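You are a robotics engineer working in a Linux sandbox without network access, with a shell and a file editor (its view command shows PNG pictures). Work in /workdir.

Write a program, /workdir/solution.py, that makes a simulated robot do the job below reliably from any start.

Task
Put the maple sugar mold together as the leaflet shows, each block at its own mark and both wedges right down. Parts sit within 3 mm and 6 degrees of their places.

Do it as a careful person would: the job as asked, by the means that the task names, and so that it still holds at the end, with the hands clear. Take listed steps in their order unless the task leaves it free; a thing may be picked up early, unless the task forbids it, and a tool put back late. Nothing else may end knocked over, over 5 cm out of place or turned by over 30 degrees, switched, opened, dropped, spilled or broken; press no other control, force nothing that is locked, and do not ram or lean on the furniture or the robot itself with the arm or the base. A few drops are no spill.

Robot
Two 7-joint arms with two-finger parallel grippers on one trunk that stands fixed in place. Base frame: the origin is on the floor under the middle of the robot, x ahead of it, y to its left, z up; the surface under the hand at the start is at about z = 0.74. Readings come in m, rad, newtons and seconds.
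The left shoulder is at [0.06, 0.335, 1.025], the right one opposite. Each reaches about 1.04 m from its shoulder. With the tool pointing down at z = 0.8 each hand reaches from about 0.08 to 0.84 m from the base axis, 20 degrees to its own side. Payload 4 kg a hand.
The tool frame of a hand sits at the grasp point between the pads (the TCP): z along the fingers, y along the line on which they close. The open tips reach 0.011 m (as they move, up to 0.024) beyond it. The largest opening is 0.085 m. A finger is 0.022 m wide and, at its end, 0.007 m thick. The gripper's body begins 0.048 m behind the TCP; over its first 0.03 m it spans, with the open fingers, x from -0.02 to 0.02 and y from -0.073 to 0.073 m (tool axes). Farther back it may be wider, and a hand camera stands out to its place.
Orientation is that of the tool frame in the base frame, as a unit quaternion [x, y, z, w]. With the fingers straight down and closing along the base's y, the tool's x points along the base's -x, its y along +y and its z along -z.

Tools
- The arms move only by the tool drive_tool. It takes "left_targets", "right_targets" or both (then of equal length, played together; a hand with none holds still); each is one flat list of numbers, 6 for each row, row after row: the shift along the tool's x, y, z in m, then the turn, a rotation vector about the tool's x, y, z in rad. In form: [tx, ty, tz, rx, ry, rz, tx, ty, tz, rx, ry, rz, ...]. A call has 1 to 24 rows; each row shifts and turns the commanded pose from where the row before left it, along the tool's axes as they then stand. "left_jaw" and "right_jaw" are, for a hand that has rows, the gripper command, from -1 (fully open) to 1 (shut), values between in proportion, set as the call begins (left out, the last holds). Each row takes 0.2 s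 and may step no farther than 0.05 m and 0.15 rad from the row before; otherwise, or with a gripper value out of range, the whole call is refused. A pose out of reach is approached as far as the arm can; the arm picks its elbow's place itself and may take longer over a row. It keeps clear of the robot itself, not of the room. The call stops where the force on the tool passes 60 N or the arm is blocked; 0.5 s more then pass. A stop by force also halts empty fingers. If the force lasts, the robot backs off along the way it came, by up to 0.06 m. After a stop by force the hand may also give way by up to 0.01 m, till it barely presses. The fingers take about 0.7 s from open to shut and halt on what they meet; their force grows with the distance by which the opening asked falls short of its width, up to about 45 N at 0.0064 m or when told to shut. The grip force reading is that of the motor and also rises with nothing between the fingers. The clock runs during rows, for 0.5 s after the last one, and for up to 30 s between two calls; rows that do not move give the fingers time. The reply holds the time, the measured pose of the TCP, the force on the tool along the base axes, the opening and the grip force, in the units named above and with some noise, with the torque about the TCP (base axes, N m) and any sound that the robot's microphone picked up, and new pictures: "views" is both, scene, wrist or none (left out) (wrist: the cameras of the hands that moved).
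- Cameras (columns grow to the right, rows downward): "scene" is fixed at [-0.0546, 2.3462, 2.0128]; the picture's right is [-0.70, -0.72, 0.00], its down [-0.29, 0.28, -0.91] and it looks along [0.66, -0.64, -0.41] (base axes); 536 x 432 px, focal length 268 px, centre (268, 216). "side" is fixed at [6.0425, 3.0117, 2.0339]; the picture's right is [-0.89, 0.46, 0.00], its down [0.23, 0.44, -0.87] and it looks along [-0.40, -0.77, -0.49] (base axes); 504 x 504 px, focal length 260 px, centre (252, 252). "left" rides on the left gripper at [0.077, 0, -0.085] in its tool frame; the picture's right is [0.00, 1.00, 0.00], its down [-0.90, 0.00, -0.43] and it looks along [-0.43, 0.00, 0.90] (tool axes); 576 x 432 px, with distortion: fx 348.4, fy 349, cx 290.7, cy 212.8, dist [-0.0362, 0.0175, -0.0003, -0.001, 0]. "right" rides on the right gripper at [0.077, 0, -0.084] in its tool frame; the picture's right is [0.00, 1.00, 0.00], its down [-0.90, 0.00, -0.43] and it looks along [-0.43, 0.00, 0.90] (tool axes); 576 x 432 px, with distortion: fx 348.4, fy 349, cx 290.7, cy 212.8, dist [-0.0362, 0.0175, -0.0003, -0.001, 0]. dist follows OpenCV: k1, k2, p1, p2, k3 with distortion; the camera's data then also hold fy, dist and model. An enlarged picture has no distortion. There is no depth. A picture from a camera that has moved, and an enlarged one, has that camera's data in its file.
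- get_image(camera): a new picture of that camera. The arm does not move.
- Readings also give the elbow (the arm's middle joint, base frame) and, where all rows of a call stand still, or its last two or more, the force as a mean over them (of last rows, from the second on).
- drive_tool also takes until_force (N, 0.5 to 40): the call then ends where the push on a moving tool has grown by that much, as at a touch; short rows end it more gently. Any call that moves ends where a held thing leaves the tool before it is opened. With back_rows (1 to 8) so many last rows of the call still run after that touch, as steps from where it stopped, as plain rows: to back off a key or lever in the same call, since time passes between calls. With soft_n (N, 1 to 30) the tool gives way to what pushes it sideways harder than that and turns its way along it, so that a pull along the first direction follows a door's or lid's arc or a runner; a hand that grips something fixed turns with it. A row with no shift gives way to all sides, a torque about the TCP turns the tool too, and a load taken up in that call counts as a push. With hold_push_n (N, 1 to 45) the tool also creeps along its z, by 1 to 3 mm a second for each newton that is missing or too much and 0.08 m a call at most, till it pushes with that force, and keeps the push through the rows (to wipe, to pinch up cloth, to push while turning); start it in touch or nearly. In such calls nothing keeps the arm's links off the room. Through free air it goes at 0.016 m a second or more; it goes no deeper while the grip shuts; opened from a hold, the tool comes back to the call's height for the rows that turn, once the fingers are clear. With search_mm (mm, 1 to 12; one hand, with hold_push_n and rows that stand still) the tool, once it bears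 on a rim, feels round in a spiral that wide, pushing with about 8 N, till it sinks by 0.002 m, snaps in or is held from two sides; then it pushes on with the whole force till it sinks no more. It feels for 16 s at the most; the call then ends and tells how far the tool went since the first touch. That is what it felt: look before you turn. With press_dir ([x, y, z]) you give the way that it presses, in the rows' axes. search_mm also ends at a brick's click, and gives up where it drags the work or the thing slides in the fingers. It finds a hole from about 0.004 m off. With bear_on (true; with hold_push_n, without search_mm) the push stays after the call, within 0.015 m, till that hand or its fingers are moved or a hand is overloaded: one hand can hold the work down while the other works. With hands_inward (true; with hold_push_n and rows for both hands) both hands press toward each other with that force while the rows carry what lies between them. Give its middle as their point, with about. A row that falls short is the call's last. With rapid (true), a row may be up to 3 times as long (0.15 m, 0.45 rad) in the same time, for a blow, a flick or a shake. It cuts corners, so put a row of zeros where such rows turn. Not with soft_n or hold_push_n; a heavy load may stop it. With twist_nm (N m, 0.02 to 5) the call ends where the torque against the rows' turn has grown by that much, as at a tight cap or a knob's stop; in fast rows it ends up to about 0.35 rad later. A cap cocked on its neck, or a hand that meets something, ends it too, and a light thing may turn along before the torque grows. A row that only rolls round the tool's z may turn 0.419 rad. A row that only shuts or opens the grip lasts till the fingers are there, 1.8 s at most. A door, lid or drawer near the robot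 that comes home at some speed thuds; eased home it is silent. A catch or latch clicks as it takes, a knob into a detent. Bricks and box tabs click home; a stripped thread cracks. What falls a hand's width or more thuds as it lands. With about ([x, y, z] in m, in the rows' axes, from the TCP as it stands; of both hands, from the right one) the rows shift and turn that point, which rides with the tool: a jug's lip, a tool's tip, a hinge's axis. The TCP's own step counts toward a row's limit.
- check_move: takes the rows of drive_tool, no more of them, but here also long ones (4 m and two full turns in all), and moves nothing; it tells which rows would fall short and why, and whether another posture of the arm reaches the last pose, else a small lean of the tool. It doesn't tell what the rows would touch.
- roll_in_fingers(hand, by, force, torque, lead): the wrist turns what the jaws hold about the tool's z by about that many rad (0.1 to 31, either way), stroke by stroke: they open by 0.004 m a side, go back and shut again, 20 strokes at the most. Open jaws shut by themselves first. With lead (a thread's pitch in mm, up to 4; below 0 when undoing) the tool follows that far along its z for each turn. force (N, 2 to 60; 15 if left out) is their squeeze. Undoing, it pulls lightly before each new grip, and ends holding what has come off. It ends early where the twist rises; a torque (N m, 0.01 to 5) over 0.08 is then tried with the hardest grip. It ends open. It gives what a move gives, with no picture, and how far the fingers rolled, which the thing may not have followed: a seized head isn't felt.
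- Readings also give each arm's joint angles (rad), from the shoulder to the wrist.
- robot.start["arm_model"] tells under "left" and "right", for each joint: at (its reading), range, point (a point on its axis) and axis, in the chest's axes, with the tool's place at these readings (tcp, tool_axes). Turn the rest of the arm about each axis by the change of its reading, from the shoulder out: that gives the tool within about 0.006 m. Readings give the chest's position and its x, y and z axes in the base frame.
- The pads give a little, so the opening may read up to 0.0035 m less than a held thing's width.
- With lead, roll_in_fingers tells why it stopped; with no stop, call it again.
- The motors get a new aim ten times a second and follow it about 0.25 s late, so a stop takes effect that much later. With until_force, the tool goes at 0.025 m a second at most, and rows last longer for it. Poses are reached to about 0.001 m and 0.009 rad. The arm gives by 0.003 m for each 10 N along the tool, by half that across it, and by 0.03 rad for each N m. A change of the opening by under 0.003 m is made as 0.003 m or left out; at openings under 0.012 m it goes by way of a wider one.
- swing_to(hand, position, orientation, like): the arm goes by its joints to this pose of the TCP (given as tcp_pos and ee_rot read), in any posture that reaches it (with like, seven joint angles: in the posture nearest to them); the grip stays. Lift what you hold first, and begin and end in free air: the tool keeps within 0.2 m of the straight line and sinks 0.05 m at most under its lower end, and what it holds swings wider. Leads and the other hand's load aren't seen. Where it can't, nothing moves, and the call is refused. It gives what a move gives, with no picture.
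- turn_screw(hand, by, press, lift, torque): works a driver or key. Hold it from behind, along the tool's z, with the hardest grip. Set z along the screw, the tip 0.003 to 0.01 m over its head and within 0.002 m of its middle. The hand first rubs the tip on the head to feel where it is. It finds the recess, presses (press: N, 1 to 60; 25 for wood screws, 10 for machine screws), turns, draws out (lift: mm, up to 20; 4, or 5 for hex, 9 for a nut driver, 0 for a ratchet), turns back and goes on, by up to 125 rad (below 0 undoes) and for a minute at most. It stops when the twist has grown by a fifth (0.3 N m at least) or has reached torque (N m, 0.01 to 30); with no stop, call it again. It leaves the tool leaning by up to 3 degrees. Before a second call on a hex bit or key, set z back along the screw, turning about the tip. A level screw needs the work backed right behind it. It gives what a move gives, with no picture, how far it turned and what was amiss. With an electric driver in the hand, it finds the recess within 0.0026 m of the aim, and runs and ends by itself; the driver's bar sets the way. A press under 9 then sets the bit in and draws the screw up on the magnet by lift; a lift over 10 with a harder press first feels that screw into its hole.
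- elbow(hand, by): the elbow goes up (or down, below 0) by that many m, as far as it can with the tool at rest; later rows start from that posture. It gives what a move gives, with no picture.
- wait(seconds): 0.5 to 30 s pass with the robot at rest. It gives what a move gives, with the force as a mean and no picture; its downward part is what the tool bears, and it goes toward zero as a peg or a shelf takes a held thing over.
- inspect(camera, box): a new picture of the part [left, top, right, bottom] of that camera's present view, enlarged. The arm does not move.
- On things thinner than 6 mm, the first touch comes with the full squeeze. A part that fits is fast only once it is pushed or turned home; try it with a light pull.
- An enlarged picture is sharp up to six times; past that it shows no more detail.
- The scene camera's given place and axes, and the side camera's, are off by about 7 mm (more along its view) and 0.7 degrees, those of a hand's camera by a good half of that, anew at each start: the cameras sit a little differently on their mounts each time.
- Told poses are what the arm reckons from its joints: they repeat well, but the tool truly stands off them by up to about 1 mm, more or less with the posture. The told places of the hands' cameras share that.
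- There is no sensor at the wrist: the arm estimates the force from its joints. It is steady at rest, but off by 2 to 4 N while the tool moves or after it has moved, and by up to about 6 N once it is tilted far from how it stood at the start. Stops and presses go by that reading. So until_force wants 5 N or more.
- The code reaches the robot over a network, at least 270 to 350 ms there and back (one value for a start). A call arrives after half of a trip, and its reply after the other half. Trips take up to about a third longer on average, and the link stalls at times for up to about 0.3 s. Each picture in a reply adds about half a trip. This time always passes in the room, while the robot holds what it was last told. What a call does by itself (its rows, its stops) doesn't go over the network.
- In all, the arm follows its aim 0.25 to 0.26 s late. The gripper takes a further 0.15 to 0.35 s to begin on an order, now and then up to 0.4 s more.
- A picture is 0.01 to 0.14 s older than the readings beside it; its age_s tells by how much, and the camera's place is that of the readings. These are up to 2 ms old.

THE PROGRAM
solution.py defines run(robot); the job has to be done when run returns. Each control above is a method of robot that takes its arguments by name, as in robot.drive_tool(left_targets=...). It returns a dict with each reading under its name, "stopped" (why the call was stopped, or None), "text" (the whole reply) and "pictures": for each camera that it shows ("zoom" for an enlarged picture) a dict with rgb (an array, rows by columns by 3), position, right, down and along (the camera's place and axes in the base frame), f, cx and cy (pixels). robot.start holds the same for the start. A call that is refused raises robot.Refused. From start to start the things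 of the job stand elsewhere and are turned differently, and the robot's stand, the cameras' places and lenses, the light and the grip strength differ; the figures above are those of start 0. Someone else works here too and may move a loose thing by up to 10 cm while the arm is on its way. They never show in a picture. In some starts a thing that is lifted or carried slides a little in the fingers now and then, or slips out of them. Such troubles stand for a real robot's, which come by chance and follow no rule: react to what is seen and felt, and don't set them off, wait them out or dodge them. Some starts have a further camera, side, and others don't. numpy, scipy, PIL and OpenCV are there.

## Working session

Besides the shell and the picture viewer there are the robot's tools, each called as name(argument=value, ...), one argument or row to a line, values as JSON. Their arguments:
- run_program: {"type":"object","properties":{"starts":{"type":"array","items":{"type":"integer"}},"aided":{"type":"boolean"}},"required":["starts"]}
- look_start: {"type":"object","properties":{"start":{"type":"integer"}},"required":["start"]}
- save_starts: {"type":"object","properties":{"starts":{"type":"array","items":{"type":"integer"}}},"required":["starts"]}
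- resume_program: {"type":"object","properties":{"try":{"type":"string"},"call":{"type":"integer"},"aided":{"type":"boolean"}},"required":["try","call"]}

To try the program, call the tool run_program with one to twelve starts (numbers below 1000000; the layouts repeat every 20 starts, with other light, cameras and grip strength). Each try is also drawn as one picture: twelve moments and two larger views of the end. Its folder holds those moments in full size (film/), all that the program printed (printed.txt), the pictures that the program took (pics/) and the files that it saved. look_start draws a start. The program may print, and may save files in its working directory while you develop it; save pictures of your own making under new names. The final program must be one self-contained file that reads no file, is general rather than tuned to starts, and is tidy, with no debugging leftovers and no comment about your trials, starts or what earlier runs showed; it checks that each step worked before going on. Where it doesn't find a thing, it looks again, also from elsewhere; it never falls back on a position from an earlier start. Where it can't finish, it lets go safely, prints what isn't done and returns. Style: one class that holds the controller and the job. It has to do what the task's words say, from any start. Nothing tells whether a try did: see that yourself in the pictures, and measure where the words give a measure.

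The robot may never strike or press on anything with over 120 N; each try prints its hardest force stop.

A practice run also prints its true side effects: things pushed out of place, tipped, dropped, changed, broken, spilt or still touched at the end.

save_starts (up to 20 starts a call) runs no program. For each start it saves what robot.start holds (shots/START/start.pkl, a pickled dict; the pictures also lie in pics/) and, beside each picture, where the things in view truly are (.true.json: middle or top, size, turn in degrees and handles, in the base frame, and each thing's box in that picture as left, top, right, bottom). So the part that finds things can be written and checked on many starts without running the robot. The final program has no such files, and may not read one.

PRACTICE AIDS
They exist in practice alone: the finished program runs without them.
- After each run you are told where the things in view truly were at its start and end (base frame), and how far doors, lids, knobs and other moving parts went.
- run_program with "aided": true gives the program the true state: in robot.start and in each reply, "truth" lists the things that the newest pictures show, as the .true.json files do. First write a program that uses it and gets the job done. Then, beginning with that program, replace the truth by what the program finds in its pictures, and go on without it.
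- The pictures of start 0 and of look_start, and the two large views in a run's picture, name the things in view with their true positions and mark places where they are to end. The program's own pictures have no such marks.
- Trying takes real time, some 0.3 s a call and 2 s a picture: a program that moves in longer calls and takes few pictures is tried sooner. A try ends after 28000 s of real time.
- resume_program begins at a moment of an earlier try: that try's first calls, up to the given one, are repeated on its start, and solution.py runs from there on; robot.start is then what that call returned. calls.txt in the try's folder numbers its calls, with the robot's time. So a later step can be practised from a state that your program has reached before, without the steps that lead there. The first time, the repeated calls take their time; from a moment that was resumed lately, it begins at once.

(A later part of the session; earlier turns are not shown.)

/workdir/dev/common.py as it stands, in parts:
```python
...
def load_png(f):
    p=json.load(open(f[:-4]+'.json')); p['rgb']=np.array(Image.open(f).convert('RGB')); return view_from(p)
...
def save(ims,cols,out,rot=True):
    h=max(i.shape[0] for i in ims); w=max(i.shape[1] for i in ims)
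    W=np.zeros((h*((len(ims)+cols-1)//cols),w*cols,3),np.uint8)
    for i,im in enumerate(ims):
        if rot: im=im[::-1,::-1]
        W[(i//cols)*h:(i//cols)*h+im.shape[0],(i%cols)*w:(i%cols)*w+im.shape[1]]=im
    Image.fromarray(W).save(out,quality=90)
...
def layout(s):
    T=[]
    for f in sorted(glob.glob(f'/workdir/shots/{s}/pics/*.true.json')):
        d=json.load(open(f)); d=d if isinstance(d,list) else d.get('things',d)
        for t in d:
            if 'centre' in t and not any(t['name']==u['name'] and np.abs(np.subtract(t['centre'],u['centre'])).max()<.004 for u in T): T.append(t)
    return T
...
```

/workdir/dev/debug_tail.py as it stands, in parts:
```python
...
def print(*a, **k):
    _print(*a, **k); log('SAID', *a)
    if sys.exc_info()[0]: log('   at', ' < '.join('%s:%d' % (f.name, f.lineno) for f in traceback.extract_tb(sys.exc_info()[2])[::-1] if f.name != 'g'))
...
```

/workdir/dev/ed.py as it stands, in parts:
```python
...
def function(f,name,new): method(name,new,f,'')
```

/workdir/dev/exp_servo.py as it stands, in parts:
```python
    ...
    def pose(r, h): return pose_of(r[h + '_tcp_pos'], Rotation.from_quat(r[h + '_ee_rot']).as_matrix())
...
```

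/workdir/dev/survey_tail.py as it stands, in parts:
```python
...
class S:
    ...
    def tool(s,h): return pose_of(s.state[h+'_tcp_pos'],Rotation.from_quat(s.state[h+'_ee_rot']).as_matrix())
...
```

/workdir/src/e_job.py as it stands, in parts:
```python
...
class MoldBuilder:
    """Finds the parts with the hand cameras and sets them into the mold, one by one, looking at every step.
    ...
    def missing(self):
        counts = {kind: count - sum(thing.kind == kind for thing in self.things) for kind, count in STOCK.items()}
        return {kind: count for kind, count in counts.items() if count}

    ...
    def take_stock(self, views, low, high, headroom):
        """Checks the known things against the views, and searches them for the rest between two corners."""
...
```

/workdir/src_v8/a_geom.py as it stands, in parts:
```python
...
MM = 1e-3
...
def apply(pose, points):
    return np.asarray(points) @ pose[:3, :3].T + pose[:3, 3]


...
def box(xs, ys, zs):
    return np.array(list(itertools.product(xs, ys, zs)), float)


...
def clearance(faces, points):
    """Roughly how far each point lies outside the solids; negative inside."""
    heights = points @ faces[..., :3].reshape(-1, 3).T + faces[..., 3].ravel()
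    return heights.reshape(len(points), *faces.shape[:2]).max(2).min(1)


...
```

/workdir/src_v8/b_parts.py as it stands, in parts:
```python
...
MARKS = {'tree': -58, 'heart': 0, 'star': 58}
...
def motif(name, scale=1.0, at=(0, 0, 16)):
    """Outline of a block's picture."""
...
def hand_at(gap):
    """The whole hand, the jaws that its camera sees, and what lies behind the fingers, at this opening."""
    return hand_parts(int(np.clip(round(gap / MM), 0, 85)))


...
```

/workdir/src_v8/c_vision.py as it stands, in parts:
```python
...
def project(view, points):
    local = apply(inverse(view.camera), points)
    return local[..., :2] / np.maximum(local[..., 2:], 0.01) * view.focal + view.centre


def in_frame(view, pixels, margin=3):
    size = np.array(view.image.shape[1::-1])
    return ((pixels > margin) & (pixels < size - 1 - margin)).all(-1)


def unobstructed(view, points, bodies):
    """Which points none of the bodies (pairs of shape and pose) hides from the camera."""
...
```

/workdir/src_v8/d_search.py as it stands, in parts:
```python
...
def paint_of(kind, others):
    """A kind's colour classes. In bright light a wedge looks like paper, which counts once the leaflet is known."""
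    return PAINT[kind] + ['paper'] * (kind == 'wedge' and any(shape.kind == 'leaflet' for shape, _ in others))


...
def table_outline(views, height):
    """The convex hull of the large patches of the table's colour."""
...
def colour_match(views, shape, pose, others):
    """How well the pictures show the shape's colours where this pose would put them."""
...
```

```bash
cd /workdir && cat > dev/replay.py <<'EOF'
exec(open('/workdir/dev/common.py').read())
def zooms(d): return sorted(glob.glob(d+'/pics/*_zoom.png'),key=lambda f:int(os.path.basename(f).split('_')[0]))
def fresh(s):
    start=pickle.load(open(f'/workdir/shots/{s}/start.pkl','rb'))
    job=MoldBuilder(Record(start=start)); job.park=lambda h:None; job.can_work_at=lambda *a:True
    return job
def as_view(job,f,hand,gap=.085):
    v=load_png(f); v.hand=hand; v.tool=v.told@inverse(job.told_mount[hand]); v.camera=v.tool@job.mount[hand]
    v.hand_bodies=[(hand_at(gap).jaws,v.tool)]; return v
def tell(job):
    print('missing',job.missing())
    for t in job.things: print('  ',t.kind,apply(t.pose,t.shape.middle)*1e3,Rotation.from_matrix(t.pose[:3,:3]).as_euler('ZYX',True).round(0),t.seat.name if t.seat else '')
if __name__=='__main__':
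    job=fresh(202); F=zooms('/workdir/runs/032_start202')
    for i,f in enumerate(F[:24]): print(i+1,os.path.basename(f),load_png(f).told[:3,3])
    hands=['right']*5+['left']*5+['right']*6+['left']*6
    V=[as_view(job,f,h) for f,h in zip(F[:10],hands)]
    hull=table_outline(V,job.table); job.outline,job.left_edge=hull.equations,hull.max_bound[1]
    job.take_stock(V,(.2,-.72),(1.05,.72),.02); tell(job)
    V+=[as_view(job,f,h) for f,h in zip(F[10:22],hands[10:])]
    job.take_stock(V,(.2,-.72),(1.05,.72),.02); tell(job)
    for t in job.things: del t.shape
    pickle.dump(({k:v for k,v in vars(job).items() if k not in('robot','readings','park','can_work_at')},0,0),open('/workdir/dev/s202.pkl','wb'))
    for t in layout(202): print(t['name'],np.array(t['centre'])*1e3,t['yaw'])
EOF
time python dev/replay.py
```

```text
1 011_zoom.png [ 0.44 -0.31  1.14]
2 016_zoom.png [ 0.38 -0.05  1.07]
3 021_zoom.png [0.52 0.04 1.11]
4 025_zoom.png [0.57 0.15 1.07]
5 030_zoom.png [ 0.53 -0.13  1.1 ]
6 038_zoom.png [0.44 0.31 1.14]
7 043_zoom.png [0.38 0.05 1.07]
8 048_zoom.png [ 0.53 -0.04  1.11]
9 052_zoom.png [ 0.57 -0.15  1.07]
10 057_zoom.png [0.53 0.14 1.1 ]
11 065_zoom.png [ 0.41 -0.3   1.14]
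12 070_zoom.png [ 0.59 -0.35  1.07]
13 074_zoom.png [ 0.53 -0.05  1.06]
14 081_zoom.png [ 0.4  -0.15  1.07]
15 087_zoom.png [0.46 0.06 1.07]
16 092_zoom.png [ 0.57 -0.31  1.12]
17 099_zoom.png [0.41 0.3  1.14]
18 103_zoom.png [0.6  0.35 1.07]
19 108_zoom.png [0.53 0.04 1.06]
20 114_zoom.png [0.39 0.15 1.07]
21 120_zoom.png [ 0.46 -0.06  1.07]
22 124_zoom.png [0.57 0.32 1.12]
23 133_zoom.png [ 0.75 -0.12  0.95]
24 137_zoom.png [ 0.75 -0.12  0.91]
missing {}
   base [ 583.02 -115.21  771.89] [179.   0.   0.] 
   leaflet [ 847.5  -103.25  873.91] [91. -0.  0.] 
   print board [ 564.58 -403.65  752.94] [-90.  -0.  -0.] 
   frame board [574.61 201.68 762.69] [-90.   0.  -0.] 
   side [536.86 201.65 772.46] [90. -0. -1.] 
   side [484.53 201.65 772.24] [-90.   0.   1.] 
   divider [ 609.77 -464.4   781.86] [90.  2. -1.] 
   divider [ 609.9  -404.22  781.47] [-90.  -1.   0.] 
   divider [ 609.42 -343.84  781.58] [90.  0. -0.] 
   tree [ 475.38 -467.78  757.71] [178.  -0.   0.] 
   heart [ 506.58 -404.18  757.14] [ 90.   0. 179.] 
   star [ 515.93 -281.11  755.  ] [  90.   20. -180.] 
   wedge [659.68 236.78 780.77] [-90.   0.  -0.] 
   wedge [659.46 166.05 782.41] [-89.   0.   0.] 
   yoke [620.47 338.97 767.09] [-43.  -1.  -5.] 
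   yoke [691.85  78.05 751.57] [-45.  90. -23.] 
missing {}
   base [ 583.1  -115.13  771.71] [179.   0.   0.] 
   leaflet [ 847.5  -103.25  873.91] [91. -0.  0.] 
   print board [ 564.77 -403.94  753.57] [-90.  -0.   0.] 
   frame board [574.65 201.68 762.64] [-90.   0.  -0.] 
   side [536.66 201.79 772.68] [90. -0. -1.] 
   side [484.61 201.85 772.79] [-90.   0.   1.] 
   divider [ 609.99 -464.84  781.68] [90.  2. -1.] 
   divider [ 609.92 -404.4   781.48] [-90.  -1.   0.] 
   divider [ 609.7  -343.57  781.69] [90. -1. -0.] 
   tree [ 475.53 -468.29  757.32] [178.   0.   1.] 
   heart [ 506.85 -404.6   756.75] [ 90.   1. 180.] 
   star [ 516.22 -281.37  754.24] [-90. -20. 180.] 
   wedge [659.07 236.53 780.89] [-90.   0.  -0.] 
   wedge [660.1  166.46 780.01] [-88.   0.   0.] 
   yoke [619.99 338.95 767.98] [-43.  -1.  -5.] 
   yoke [692.06  77.6  750.16] [-48.  89. -26.] 
mold base [ 583. -117.  771.] 179.0
tree block [ 476. -469.  760.] 178.0
heart block [ 516. -282.  757.] 90.0
star block [ 507. -405.  760.] -90.0
divider [ 610. -345.  783.] -90.0
divider [ 610. -405.  783.] -90.0
divider [ 610. -465.  783.] -90.0
mold side [485. 200. 773.] -90.0
yoke [620. 337. 768.] -43.0
wedge [660. 235. 781.] -90.0
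mold side [537. 200. 773.] 90.0
yoke [692.  76. 751.] -132.0
wedge [660. 165. 781.] -90.0
mold print board [ 565. -405.  752.] -90.0
mold frame board [575. 200. 760.] -90.0
real	1m14.379s
user	2m11.811s
sys	0m0.417s
```

```bash
cd /workdir && cat > /tmp/a.py <<'EOF'
exec(open('/workdir/dev/replay.py').read().split("if __name__")[0])
job=fresh(202); F=zooms('/workdir/runs/032_start202')
ims=[]
for n in (1,5,11,12,14,16):
    v=load_png(F[n-1]); u=project(v,np.array([[.5,-.38,.76]]))[0]
    x,y=int(np.clip(u[0],130,446)),int(np.clip(u[1],110,322))
    ims.append(cv2.resize(v.rgb[y-110:y+110,x-130:x+130],None,fx=2.2,fy=2.2,interpolation=cv2.INTER_CUBIC))
save(ims,3,'/workdir/pics/t.jpg')
EOF
python /tmp/a.py
```

```text
(no output)
```

View /workdir/pics/t.jpg

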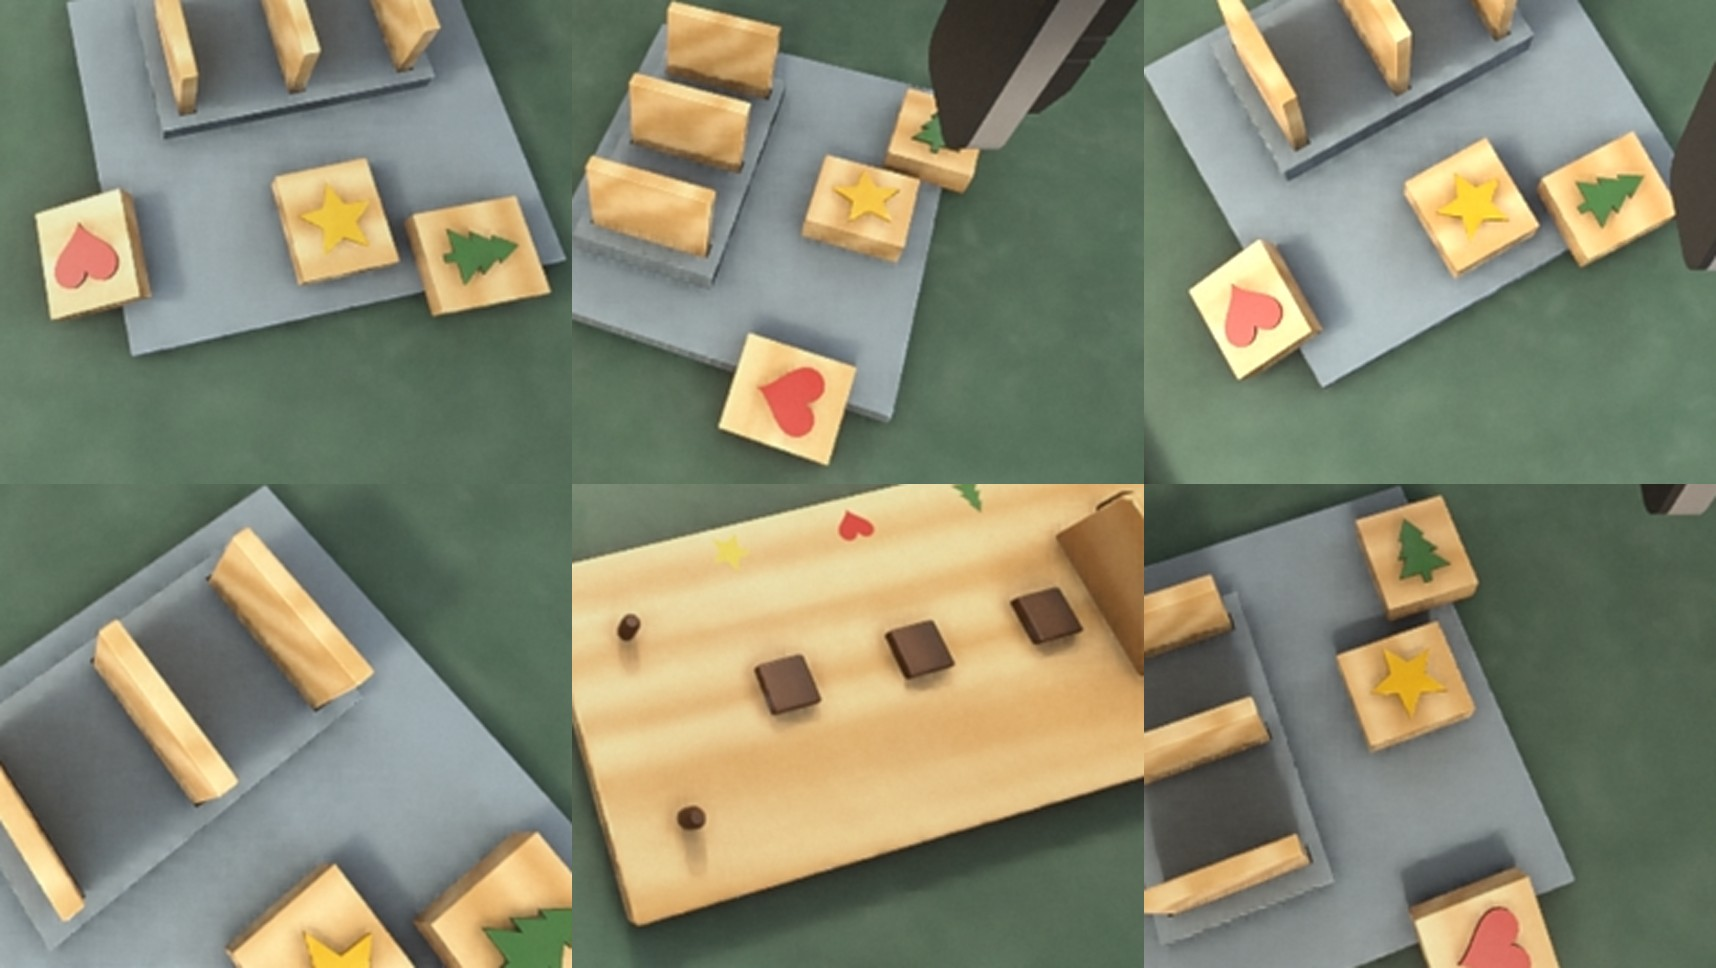

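```bash
cd /workdir && sed -n 1,140p src/b_parts.py
```

```text
# ---------------------------------------------------------------- the kit (millimetres, origins at the foot)

PLATE = 18                      # height of the base's plate
MIDLINE = 3.5                   # the mold's middle, across the base
PINS = [(x, MIDLINE + y) for x in (-113, 113) for y in (-37, 37)]
MARKS = {'tree': -58, 'heart': 0, 'star': 58}
BOARD = 11                      # height of the boards on which the parts wait


def motif(name, scale=1.0, at=(0, 0, 16)):
    """Outline of a block's picture."""
    if name == 'tree':
        half = np.array([(0, 19), (7, 7.7), (3.6, 7.7), (10.8, -2.5), (5.5, -2.5), (14, -13), (2.2, -13), (2.2, -19)])
        outline = np.vstack([half, half[:0:-1] * (-1, 1)])
    elif name == 'star':
        angles = np.arange(10) * np.pi / 5
        outline = np.c_[np.sin(angles), np.cos(angles)] * np.tile([19.5, 8.7], 5)[:, None] - (0, 1.5)
    else:
        t = np.arange(24) * np.pi / 12
        height = 13 * np.cos(t) - 5 * np.cos(2 * t) - 2 * np.cos(3 * t) - np.cos(4 * t)
        outline = 1.08 * np.c_[16 * np.sin(t) ** 3, height + 2.4]
    return np.c_[outline * scale, np.zeros(len(outline))] + at


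def base_shape():
    studs = [bevelled(span(x, 20), span(MIDLINE, 20), (0, PLATE + 7), 1) for x in MARKS.values()]
    studs.append(bevelled(span(-87, 8), span(MIDLINE, 64.5), (0, 63), 1))
    studs = [np.maximum(stud, (-999, -999, PLATE)) for stud in studs]
    pins = [np.vstack([ring(x, y, PLATE + z, r, 12) for z, r in ((0, 4), (13, 4), (17, 2))]) for x, y in PINS]
    marks = [motif(name, 0.47, (x, -56, PLATE)) for name, x in MARKS.items()]
    return make_shape('base', [box(span(0, 285.3), span(0, 137.4), (2, PLATE))], studs + pins, marks)


def side_shape():
    lands = np.reshape([-101.3, *(edge for x in (-87, -29, 29, 87) for edge in span(x, 9.3)), 101.3], (5, 2))
    solids = [box(span(0, 202.6), (-9, 4), (0, 45))] + [box(xs, (4, 9), (0, 45)) for xs in lands]
    for end in (-1, 1):
        solids += [box((101.3 * end, 124.7 * end), (-9, 9), (0, 39)), box((124.7 * end, 135 * end), (-9, 9), (0, 45))]
    return make_shape('side', solids, outlines=[ring(x, 0, 39, 4.7) for x in (-113, 113)])


def yoke_shape():
    across = span(0, 22)
    legs = [np.vstack([box(across, (51 * end, 63 * end), (6, 26)), box(across, (54 * end, 63 * end), [0])])
            for end in (-1, 1)]
    return make_shape('yoke', [box(across, span(0, 126), (26, 44)), *legs], step=1.5, sanding=0.05,
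                      outlines=[rectangle(span(0, 11.3), span(-46.7, 9.5), 44)])


def wedge_shape():
    stem = np.vstack([box(span(0, 10), span(0, 7.9), (12.5, 40)), box(span(0, 10), span(0, 2), [0])])
    return make_shape('wedge', smooth=[stem, bevelled(span(0, 22), span(0, 14), (40, 58), 1.3)], step=1)


def divider_shape():
    slab = np.vstack([box(span(0, 8), span(0, 64.6), (4, 60)), box(span(0, 8), span(0, 58.6), [0])])
    return make_shape('divider', [slab], step=1.5)


def block_shape(name):
    slab = box(span(0, 48.2), span(0, 54), (0, 16))
    return make_shape(name, [slab], outlines=[motif(name)], relief=3, step=1.5, sanding=0.05)


def board_shape(name, length, width, rack):
    return make_shape(name, [box(span(0, length), span(0, width), (4, BOARD)), box(*rack)], step=4)


def leaflet_shape():
    easel = np.vstack([box(span(0, 420), span(0, 193), [0]), box(span(0, 420), span(0, 2), [265])])
    return make_shape('leaflet', [easel], step=6)


SHAPES = {shape.kind: shape for shape in (
    base_shape(), side_shape(), yoke_shape(), wedge_shape(), divider_shape(), leaflet_shape(), *map(block_shape, MARKS),
    board_shape('frame board', 285, 225, (span(0, 120), span(85, 30), (BOARD, 41))),
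    board_shape('print board', 225, 200, (span(0, 150), span(45, 80), (BOARD, 25))),
)}
FITTINGS = ('leaflet', 'frame board', 'print board')
FLAT = ('base', 'mold', *FITTINGS)      # these always stand level on the table
STOCK = {'base': 1, 'leaflet': 1, 'print board': 1, 'frame board': 1, 'side': 2, 'divider': 3,
         'tree': 1, 'heart': 1, 'star': 1, 'wedge': 2, 'yoke': 2}

# Turns that leave a part looking the same.
SYMMETRIES = {kind: [np.eye(4)] + [turn('z', np.pi)] * (kind in ('wedge', 'divider')) for kind in SHAPES}

# The faces on which a part can rest, upright first.
RESTINGS = [turn(axis, angle * DEG) for axis, angle in zip('yyyxxy', (0, 90, -90, 90, -90, 180))]

# The push in newtons with which a kind goes in, and how far in metres it may seem to stand proud in the hand.
FITS = {'side': (10, 0.003), 'divider': (12, 0.006), 'yoke': (10, 0.0025), 'wedge': (8, 0.002),
        **dict.fromkeys(MARKS, (20, 0.002))}


def make_seat(name, kind, place, gates, mates=(), follow=1.0, reverse=False, release=0):
    """A part's place on the base.

    The gates are the heights above it at which the part enters something, each with a sideways allowance. The mates
    are the seats of the parts that it fits into; across the base, it follows this share of their offset. With a
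    release, the part is let go that high and then pressed home.
    """
    return Record(name=name, kind=kind, pose=shift(*np.multiply(place, MM)) @ turn('z', np.pi * reverse),
                  gates=np.multiply(gates, MM), mates=mates, follow=follow, release=release * MM)


def leaflet_steps():
    """The seats, grouped and ordered as in the leaflet."""
    ends, sides = {'tree-end': -113, 'star-end': 113}, ('marked-edge side', 'plain-edge side')
    return [
        [make_seat(f'{kind} block', kind, (x, MIDLINE, PLATE), [(45, 1.5, 0)] * (kind == 'tree') + [(7, 0, 0)])
         for kind, x in MARKS.items()],
        [make_seat(name, 'side', (0, MIDLINE + 37 * way, PLATE), [(45, 0, way), (17, 0, 0.7 * way)], reverse=way > 0)
         for name, way in zip(sides, (-1, 1))],
        [make_seat(f'divider after the {kind}', 'divider', (x + 29, MIDLINE, PLATE), [(45, 0, 0)], sides)
         for kind, x in MARKS.items()],
        [make_seat(f'{end} yoke', 'yoke', (x, -0.4, PLATE + 13), [(26, 0, 0.7), (6, 0, 0)], sides)
         for end, x in ends.items()],
        # A wedge enters midway between its yoke's leg and the side. Pushed in by the hand, it would tip the yoke.
        [make_seat(f'{end} wedge', 'wedge', (x, -47.1, PLATE + 17), [(40, 0, 0.8), (30, 0, 0.5)], [f'{end} yoke'],
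                   follow=0.5, release=22) for end, x in ends.items()],
    ]


# ---------------------------------------------------------------- the hand (tool frame)

DOWN = turn('y', np.pi)         # fingers down, camera toward the robot
WIDEST = 0.085


def tip_depth(gap):
    """How far the fingertips reach beyond the TCP at this opening."""
    return np.sqrt(0.0575 ** 2 - (gap / 2 - 0.0055) ** 2) - 0.033


def pad_solid(face, tip, side, thickness=6.5):
    profile = [(x, tip - z) for x, z in ((11, 37.5), (11, 4), (9.8, 1.2), (7, 0))]
    return np.array([(x * flip, side * y, z) for x, z in profile for flip in (-1, 1) for y in (face, face + thickness)])
```

```bash
cd /workdir && wc -l runs/032_start202/calls.txt; tail -150 runs/032_start202/calls.txt | awk '{printf "%s:%s:%s ", $1,$2,substr($4,1,5)} END{print ""}'; grep -c swing runs/032_start202/calls.txt; grep swing runs/032_start202/calls.txt; ls runs/032_start202/film; grep -h "^    + \(tree\|heart\|star\)" runs/0[23]*/log.txt | awk '{print}' | grep -E "(17[0-9]|180)\.\] *$" | head
```

```text
949 runs/032_start202/calls.txt
800:1338.2:wait 801:1338.5:inspe 802:1339.7:drive 803:1342.0:drive 804:1344.1:drive 805:1345.7:drive 806:1347.9:drive 807:1348.2:check 808:1352.5:drive 809:1353.8:wait 810:1354.1:inspe 811:1354.7:check 812:1355.0:check 813:1355.3:check 814:1360.1:drive 815:1361.4:wait 816:1361.7:inspe 817:1362.1:check 818:1367.1:drive 819:1368.4:wait 820:1368.7:inspe 821:1370.6:drive 822:1371.9:wait 823:1372.2:inspe 824:1373.3:drive 825:1375.7:drive 826:1377.8:drive 827:1379.4:drive 828:1381.4:drive 829:1381.7:check 830:1387.3:drive 831:1391.3:drive 832:1392.6:wait 833:1392.9:inspe 834:1393.5:check 835:1393.8:check 836:1394.1:check 837:1399.7:drive 838:1401.9:drive 839:1403.2:wait 840:1403.5:inspe 841:1403.9:check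 842:1409.5:drive 843:1411.9:drive 844:1413.2:wait 845:1413.5:inspe 846:1415.4:drive 847:1416.7:wait 848:1417.0:inspe 849:1418.2:drive 850:1420.5:drive 851:1422.6:drive 852:1424.0:drive 853:1426.0:drive 854:1426.3:check 855:1431.9:drive 856:1434.5:drive 857:1435.8:wait 858:1436.1:inspe 859:1436.7:check 860:1437.0:check 861:1437.3:check 862:1437.6:check 863:1437.9:check 864:1438.7:check 865:1444.7:drive 866:1450.5:drive 867:1452.3:drive 868:1453.6:wait 869:1453.9:inspe 870:1454.4:check 871:1459.0:drive 872:1460.3:wait 873:1460.6:inspe 874:1462.5:drive 875:1463.8:wait 876:1464.0:inspe 877:1465.2:drive 878:1467.6:drive 879:1469.7:drive 880:1471.3:drive 881:1473.3:drive 882:1473.6:check 883:1474.1:check 884:1480.3:drive 885:1485.9:drive 886:1488.9:drive 887:1490.2:wait 888:1490.5:inspe 889:1491.1:check 890:1491.4:check 891:1491.7:check 892:1497.3:drive 893:1502.1:drive 894:1503.4:wait 895:1503.7:inspe 896:1504.1:check 897:1509.7:drive 898:1512.5:drive 899:1513.8:wait 900:1514.1:inspe 901:1516.0:drive 902:1517.3:wait 903:1517.6:inspe 904:1518.7:drive 905:1521.1:drive 906:1523.2:drive 907:1524.6:drive 908:1526.6:drive 909:1526.9:check 910:1527.2:check 911:1527.5:check 912:1527.8:check 913:1528.1:check 914:1528.9:check 915:1529.2:check 916:1529.5:check 917:1529.8:check 918:1530.1:check 919:1530.9:check 920:1531.2:check 921:1531.5:check 922:1531.8:check 923:1532.1:check 924:1532.9:check 925:1533.2:check 926:1533.5:check 927:1533.8:check 928:1534.1:check 929:1534.9:check 930:1535.2:check 931:1535.5:check 932:1535.9:check 933:1536.2:check 934:1537.0:check 935:1537.3:check 936:1537.6:check 937:1537.9:check 938:1538.2:check 939:1539.3:check 940:1539.7:check 941:1540.0:check 942:1540.2:check 943:1540.6:check 944:1546.7:drive 945:1548.1:drive 946:1549.9:drive 947:1550.2:check 948:1555.8:drive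 949:1558.6:drive 
4
227 394.0 s swing_to
442 773.8 s swing_to
466 816.6 s swing_to
532 925.4 s swing_to
00_0s.png
01_38s.png
02_101s.png
03_164s.png
04_262s.png
05_368s.png
06_529s.png
07_730s.png
08_960s.png
09_1185s.png
10_1387s.png
11_1559s.png
```

```bash
cd /workdir && sed -n 560,800p runs/032_start202/calls.txt | awk '{printf "%s:%s:%s ", $1,$2,substr($4,1,2)} END{print ""}'; python - <<'EOF'
from PIL import Image
ims=[Image.open('/workdir/runs/032_start202/film/'+f).convert('RGB') for f in ('08_960s.png','09_1185s.png','10_1387s.png','11_1559s.png')]
w,h=ims[0].size; print(w,h)
W=Image.new('RGB',(2*w,2*h))
for i,im in enumerate(ims): W.paste(im,((i%2)*w,(i//2)*h))
W.save('/workdir/pics/t.jpg',quality=88)
EOF
```

```text
560:963.4:wa 561:963.7:in 562:964.2:ch 563:964.5:ch 564:964.8:ch 565:968.8:dr 566:970.1:wa 567:970.4:in 568:970.9:ch 569:976.5:dr 570:979.7:dr 571:981.0:wa 572:981.2:in 573:983.1:dr 574:984.4:wa 575:984.7:in 576:985.9:dr 577:988.3:dr 578:990.6:dr 579:992.0:dr 580:994.0:dr 581:994.3:ch 582:999.6:dr 583:1000.9:wa 584:1001.2:in 585:1001.8:ch 586:1002.1:ch 587:1002.4:ch 588:1002.7:ch 589:1003.0:ch 590:1003.7:ch 591:1004.0:ch 592:1004.3:ch 593:1009.9:dr 594:1011.3:dr 595:1012.6:wa 596:1012.9:in 597:1013.3:ch 598:1019.8:dr 599:1021.5:dr 600:1022.9:wa 601:1023.1:in 602:1025.0:dr 603:1026.3:wa 604:1026.6:in 605:1027.8:dr 606:1030.2:dr 607:1032.3:dr 608:1033.7:dr 609:1035.5:dr 610:1035.8:ch 611:1041.5:dr 612:1042.8:dr 613:1044.1:wa 614:1044.4:in 615:1045.0:ch 616:1045.2:ch 617:1045.5:ch 618:1050.5:dr 619:1051.8:wa 620:1052.1:in 621:1052.6:ch 622:1058.2:dr 623:1061.2:dr 624:1062.5:wa 625:1062.8:in 626:1064.7:dr 627:1066.0:wa 628:1066.2:in 629:1067.4:dr 630:1069.8:dr 631:1071.7:dr 632:1073.1:dr 633:1075.1:dr 634:1075.4:ch 635:1075.7:ch 636:1081.3:dr 637:1085.3:dr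 638:1086.6:wa 639:1086.9:in 640:1087.5:ch 641:1087.8:ch 642:1088.1:ch 643:1088.7:ch 644:1094.5:dr 645:1099.7:dr 646:1100.9:wa 647:1101.2:in 648:1101.7:ch 649:1106.1:dr 650:1107.4:wa 651:1107.7:in 652:1109.5:dr 653:1110.8:wa 654:1111.1:in 655:1112.3:dr 656:1114.7:dr 657:1116.8:dr 658:1118.2:dr 659:1120.0:dr 660:1120.3:ch 661:1120.8:ch 662:1126.5:dr 663:1132.1:dr 664:1134.1:dr 665:1135.4:wa 666:1135.7:in 667:1136.4:ch 668:1136.7:ch 669:1137.0:ch 670:1139.6:dr 671:1140.9:wa 672:1141.2:in 673:1141.6:ch 674:1147.2:dr 675:1150.0:dr 676:1151.3:wa 677:1151.6:in 678:1153.5:dr 679:1154.8:wa 680:1155.1:in 681:1156.2:dr 682:1158.6:dr 683:1160.7:dr 684:1162.1:dr 685:1164.1:dr 686:1164.4:ch 687:1168.8:dr 688:1170.1:wa 689:1170.4:in 690:1170.9:ch 691:1171.2:ch 692:1171.5:ch 693:1172.2:ch 694:1173.3:ch 695:1179.2:dr 696:1184.8:dr 697:1186.8:dr 698:1188.1:wa 699:1188.4:in 700:1188.9:ch 701:1193.1:dr 702:1194.3:wa 703:1194.7:in 704:1196.5:dr 705:1197.8:wa 706:1198.1:in 707:1199.3:dr 708:1201.7:dr 709:1203.8:dr 710:1205.2:dr 711:1207.2:dr 712:1207.5:ch 713:1208.0:ch 714:1214.3:dr 715:1220.0:dr 716:1222.8:dr 717:1224.0:wa 718:1224.3:in 719:1224.9:ch 720:1225.2:ch 721:1225.5:ch 722:1225.8:ch 723:1226.2:ch 724:1231.8:dr 725:1237.3:dr 726:1240.1:dr 727:1241.4:wa 728:1241.7:in 729:1242.2:ch 730:1247.8:dr 731:1250.6:dr 732:1251.9:wa 733:1252.2:in 734:1254.1:dr 735:1255.4:wa 736:1255.7:in 737:1256.8:dr 738:1259.2:dr 739:1261.3:dr 740:1262.7:dr 741:1265.3:dr 742:1265.6:ch 743:1266.0:ch 744:1271.6:dr 745:1277.3:dr 746:1278.7:dr 747:1280.0:wa 748:1280.3:in 749:1280.8:ch 750:1281.1:ch 751:1281.4:ch 752:1281.8:ch 753:1282.1:ch 754:1282.4:ch 755:1283.0:ch 756:1283.2:ch 757:1283.5:ch 758:1283.9:ch 759:1284.2:ch 760:1284.5:ch 761:1284.8:ch 762:1285.2:ch 763:1285.5:ch 764:1285.8:ch 765:1286.3:ch 766:1286.5:ch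 767:1286.8:ch 768:1289.8:dr 769:1291.1:wa 770:1291.4:in 771:1291.9:ch 772:1295.9:dr 773:1297.2:wa 774:1297.5:in 775:1300.1:dr 776:1301.4:wa 777:1301.7:in 778:1302.9:dr 779:1305.3:dr 780:1307.4:dr 781:1308.8:dr 782:1310.8:dr 783:1311.1:ch 784:1316.7:dr 785:1319.3:dr 786:1320.5:wa 787:1320.8:in 788:1321.4:ch 789:1321.7:ch 790:1322.0:ch 791:1323.8:dr 792:1325.1:wa 793:1325.4:in 794:1325.8:ch 795:1331.4:dr 796:1333.4:dr 797:1334.7:wa 798:1335.0:in 799:1336.9:dr 800:1338.2:wa 
640 400
```

View /workdir/pics/t.jpg

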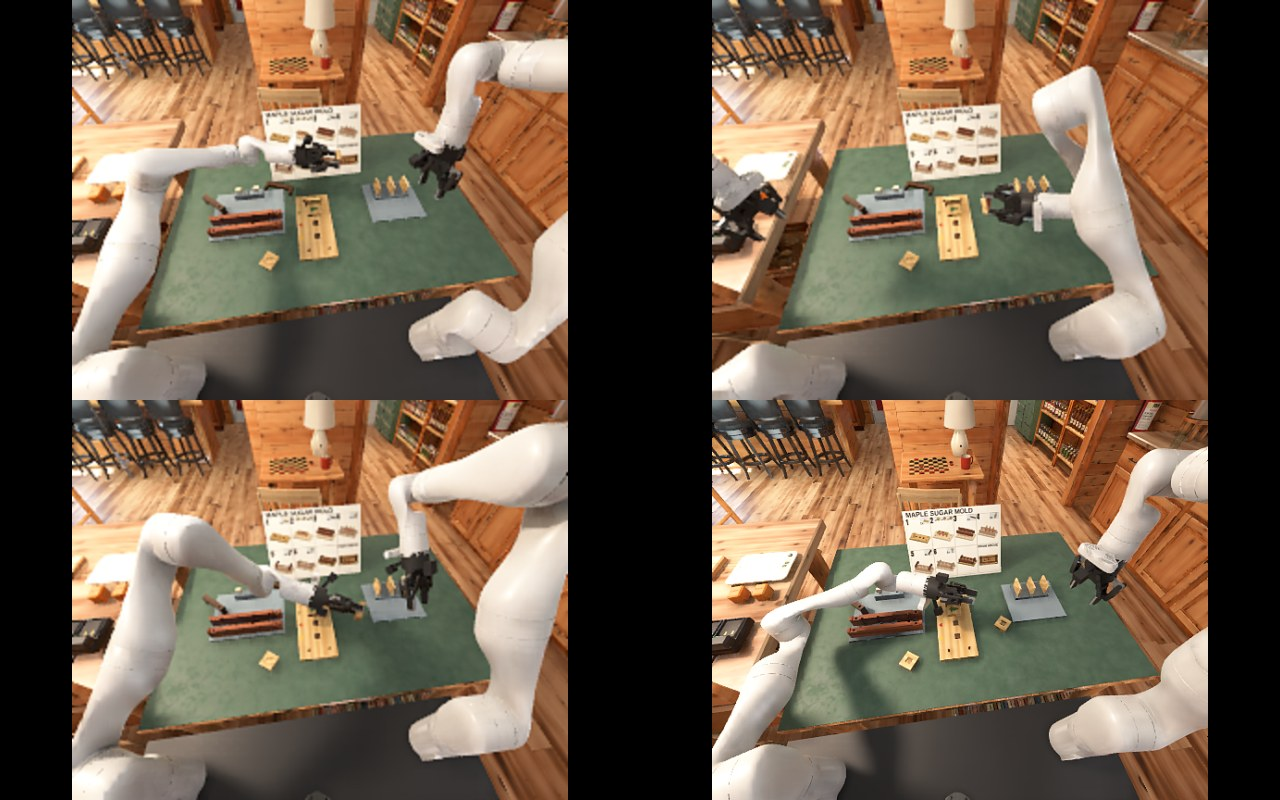

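```bash
cd /workdir && cat dev/ed.py && cat > /tmp/e.py <<'EOF'
exec(open('/workdir/dev/ed.py').read())
function('d_search','colour_match','''def colour_match(views, shape, pose, others):
    """How well the pictures show the shape's colours where this pose would put them.

    An upright block shows its own motif, and an overturned one shows none.
    """
    def share(points, names):
        points, shares = apply(pose, points), [0.0]
        for view in views:
            pixels = project(view, points)
            seen = in_frame(view, pixels) & unobstructed(view, points, [*view.hand_bodies, *others])
            columns, rows = np.rint(pixels[seen]).astype(int).T
            shares.extend(sum(view.shares[name][rows, columns] for name in names))
        return np.mean(shares)

    kind, points = shape.kind, np.random.default_rng(0).uniform(shape.low, shape.high, (600, 3))
    matches = [share(points[clearance(shape.faces, points) < -MM][:100], paint_of(kind, others))]
    if kind in MARKS and pose[2, 2] > 0.7:
        points = box(np.arange(-20, 21, 2), np.arange(-20, 21, 2), [19])
        outline = motif(kind)[:, :2].astype(np.float32)
        depth = np.array([cv2.pointPolygonTest(outline, point[:2], True) for point in points])
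        matches += [share(points[depth > 1] * MM, [kind]), share(points[(depth < -2.5) & (depth > -8)] * MM, ['wood'])]
    elif kind in MARKS and pose[2, 2] < -0.7:
        matches.append(max(1 - 1.5 * share(box(np.arange(-4, 5, 2), np.arange(-4, 5, 2), [0]) * MM, MARKS), 0))
    return min(matches)
''')
EOF
ls src; sed -n 1,30p dev/ed.py >/dev/null
```

```text
def edit(f,*pairs):
    p='/workdir/'+f; s=open(p).read()
    for a,b in zip(pairs[::2],pairs[1::2]):
        assert s.count(a)==1,(s.count(a),a)
        s=s.replace(a,b)
    open(p,'w').write(s)
def method(name,new,f='src/e_job.py',indent='    '):
    import re
    p='/workdir/'+f; s=open(p).read()
    a=s.index('\n'+indent+'def '+name+'(')+1
    m=re.compile(r'\n\n+(?='+indent+r'[^ \n])|\n\n+(?=[^ \n])').search(s,a)
    b=m.start() if m else len(s.rstrip('\n'))
    s=s[:a]+new.strip('\n')+s[b:] if new.strip() else s[:a].rstrip('\n')+s[b:]
    open(p,'w').write(s)
def function(f,name,new): method(name,new,f,'')
a_geom.py
b_parts.py
c_vision.py
d_search.py
e_job.py
```

```bash
cd /workdir && sed -i "s#function('d_search'#function('src/d_search.py'#" /tmp/e.py && python /tmp/e.py && time python dev/replay.py | tail -52 | head -36 | grep -E "missing|tree|heart|star"
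```

```text
missing {}
   tree [ 475.38 -467.78  757.71] [178.  -0.   0.] 
   heart [ 516.01 -280.85  753.84] [90. 12.  0.] 
   star [ 506.52 -404.15  757.14] [-90.  -0.   0.] 
missing {}
   tree [ 475.53 -468.28  757.32] [178.   0.   1.] 
   heart [ 516.19 -281.37  754.17] [90. 19.  0.] 
   star [ 506.8  -404.52  756.91] [-90.  -0.   0.] 
real	1m23.342s
user	2m27.360s
sys	0m0.656s
```

```bash
cd /workdir && cat > /tmp/a.py <<'EOF'
exec(open('/workdir/dev/replay.py').read().split("if __name__")[0])
job=fresh(202); F=zooms('/workdir/runs/032_start202')
ims=[]
for n in list(range(34,44))+list(range(54,92,1)):
    v=load_png(F[n-1]); im=cv2.resize(v.rgb,None,fx=.4,fy=.4,interpolation=cv2.INTER_AREA)[::-1,::-1].copy()
    cv2.putText(im,str(n),(3,16),0,.55,(255,255,0),2); ims.append(im)
save(ims,8,'/workdir/pics/t.jpg',rot=False)
EOF
python /tmp/a.py
```

```text
(no output)
```

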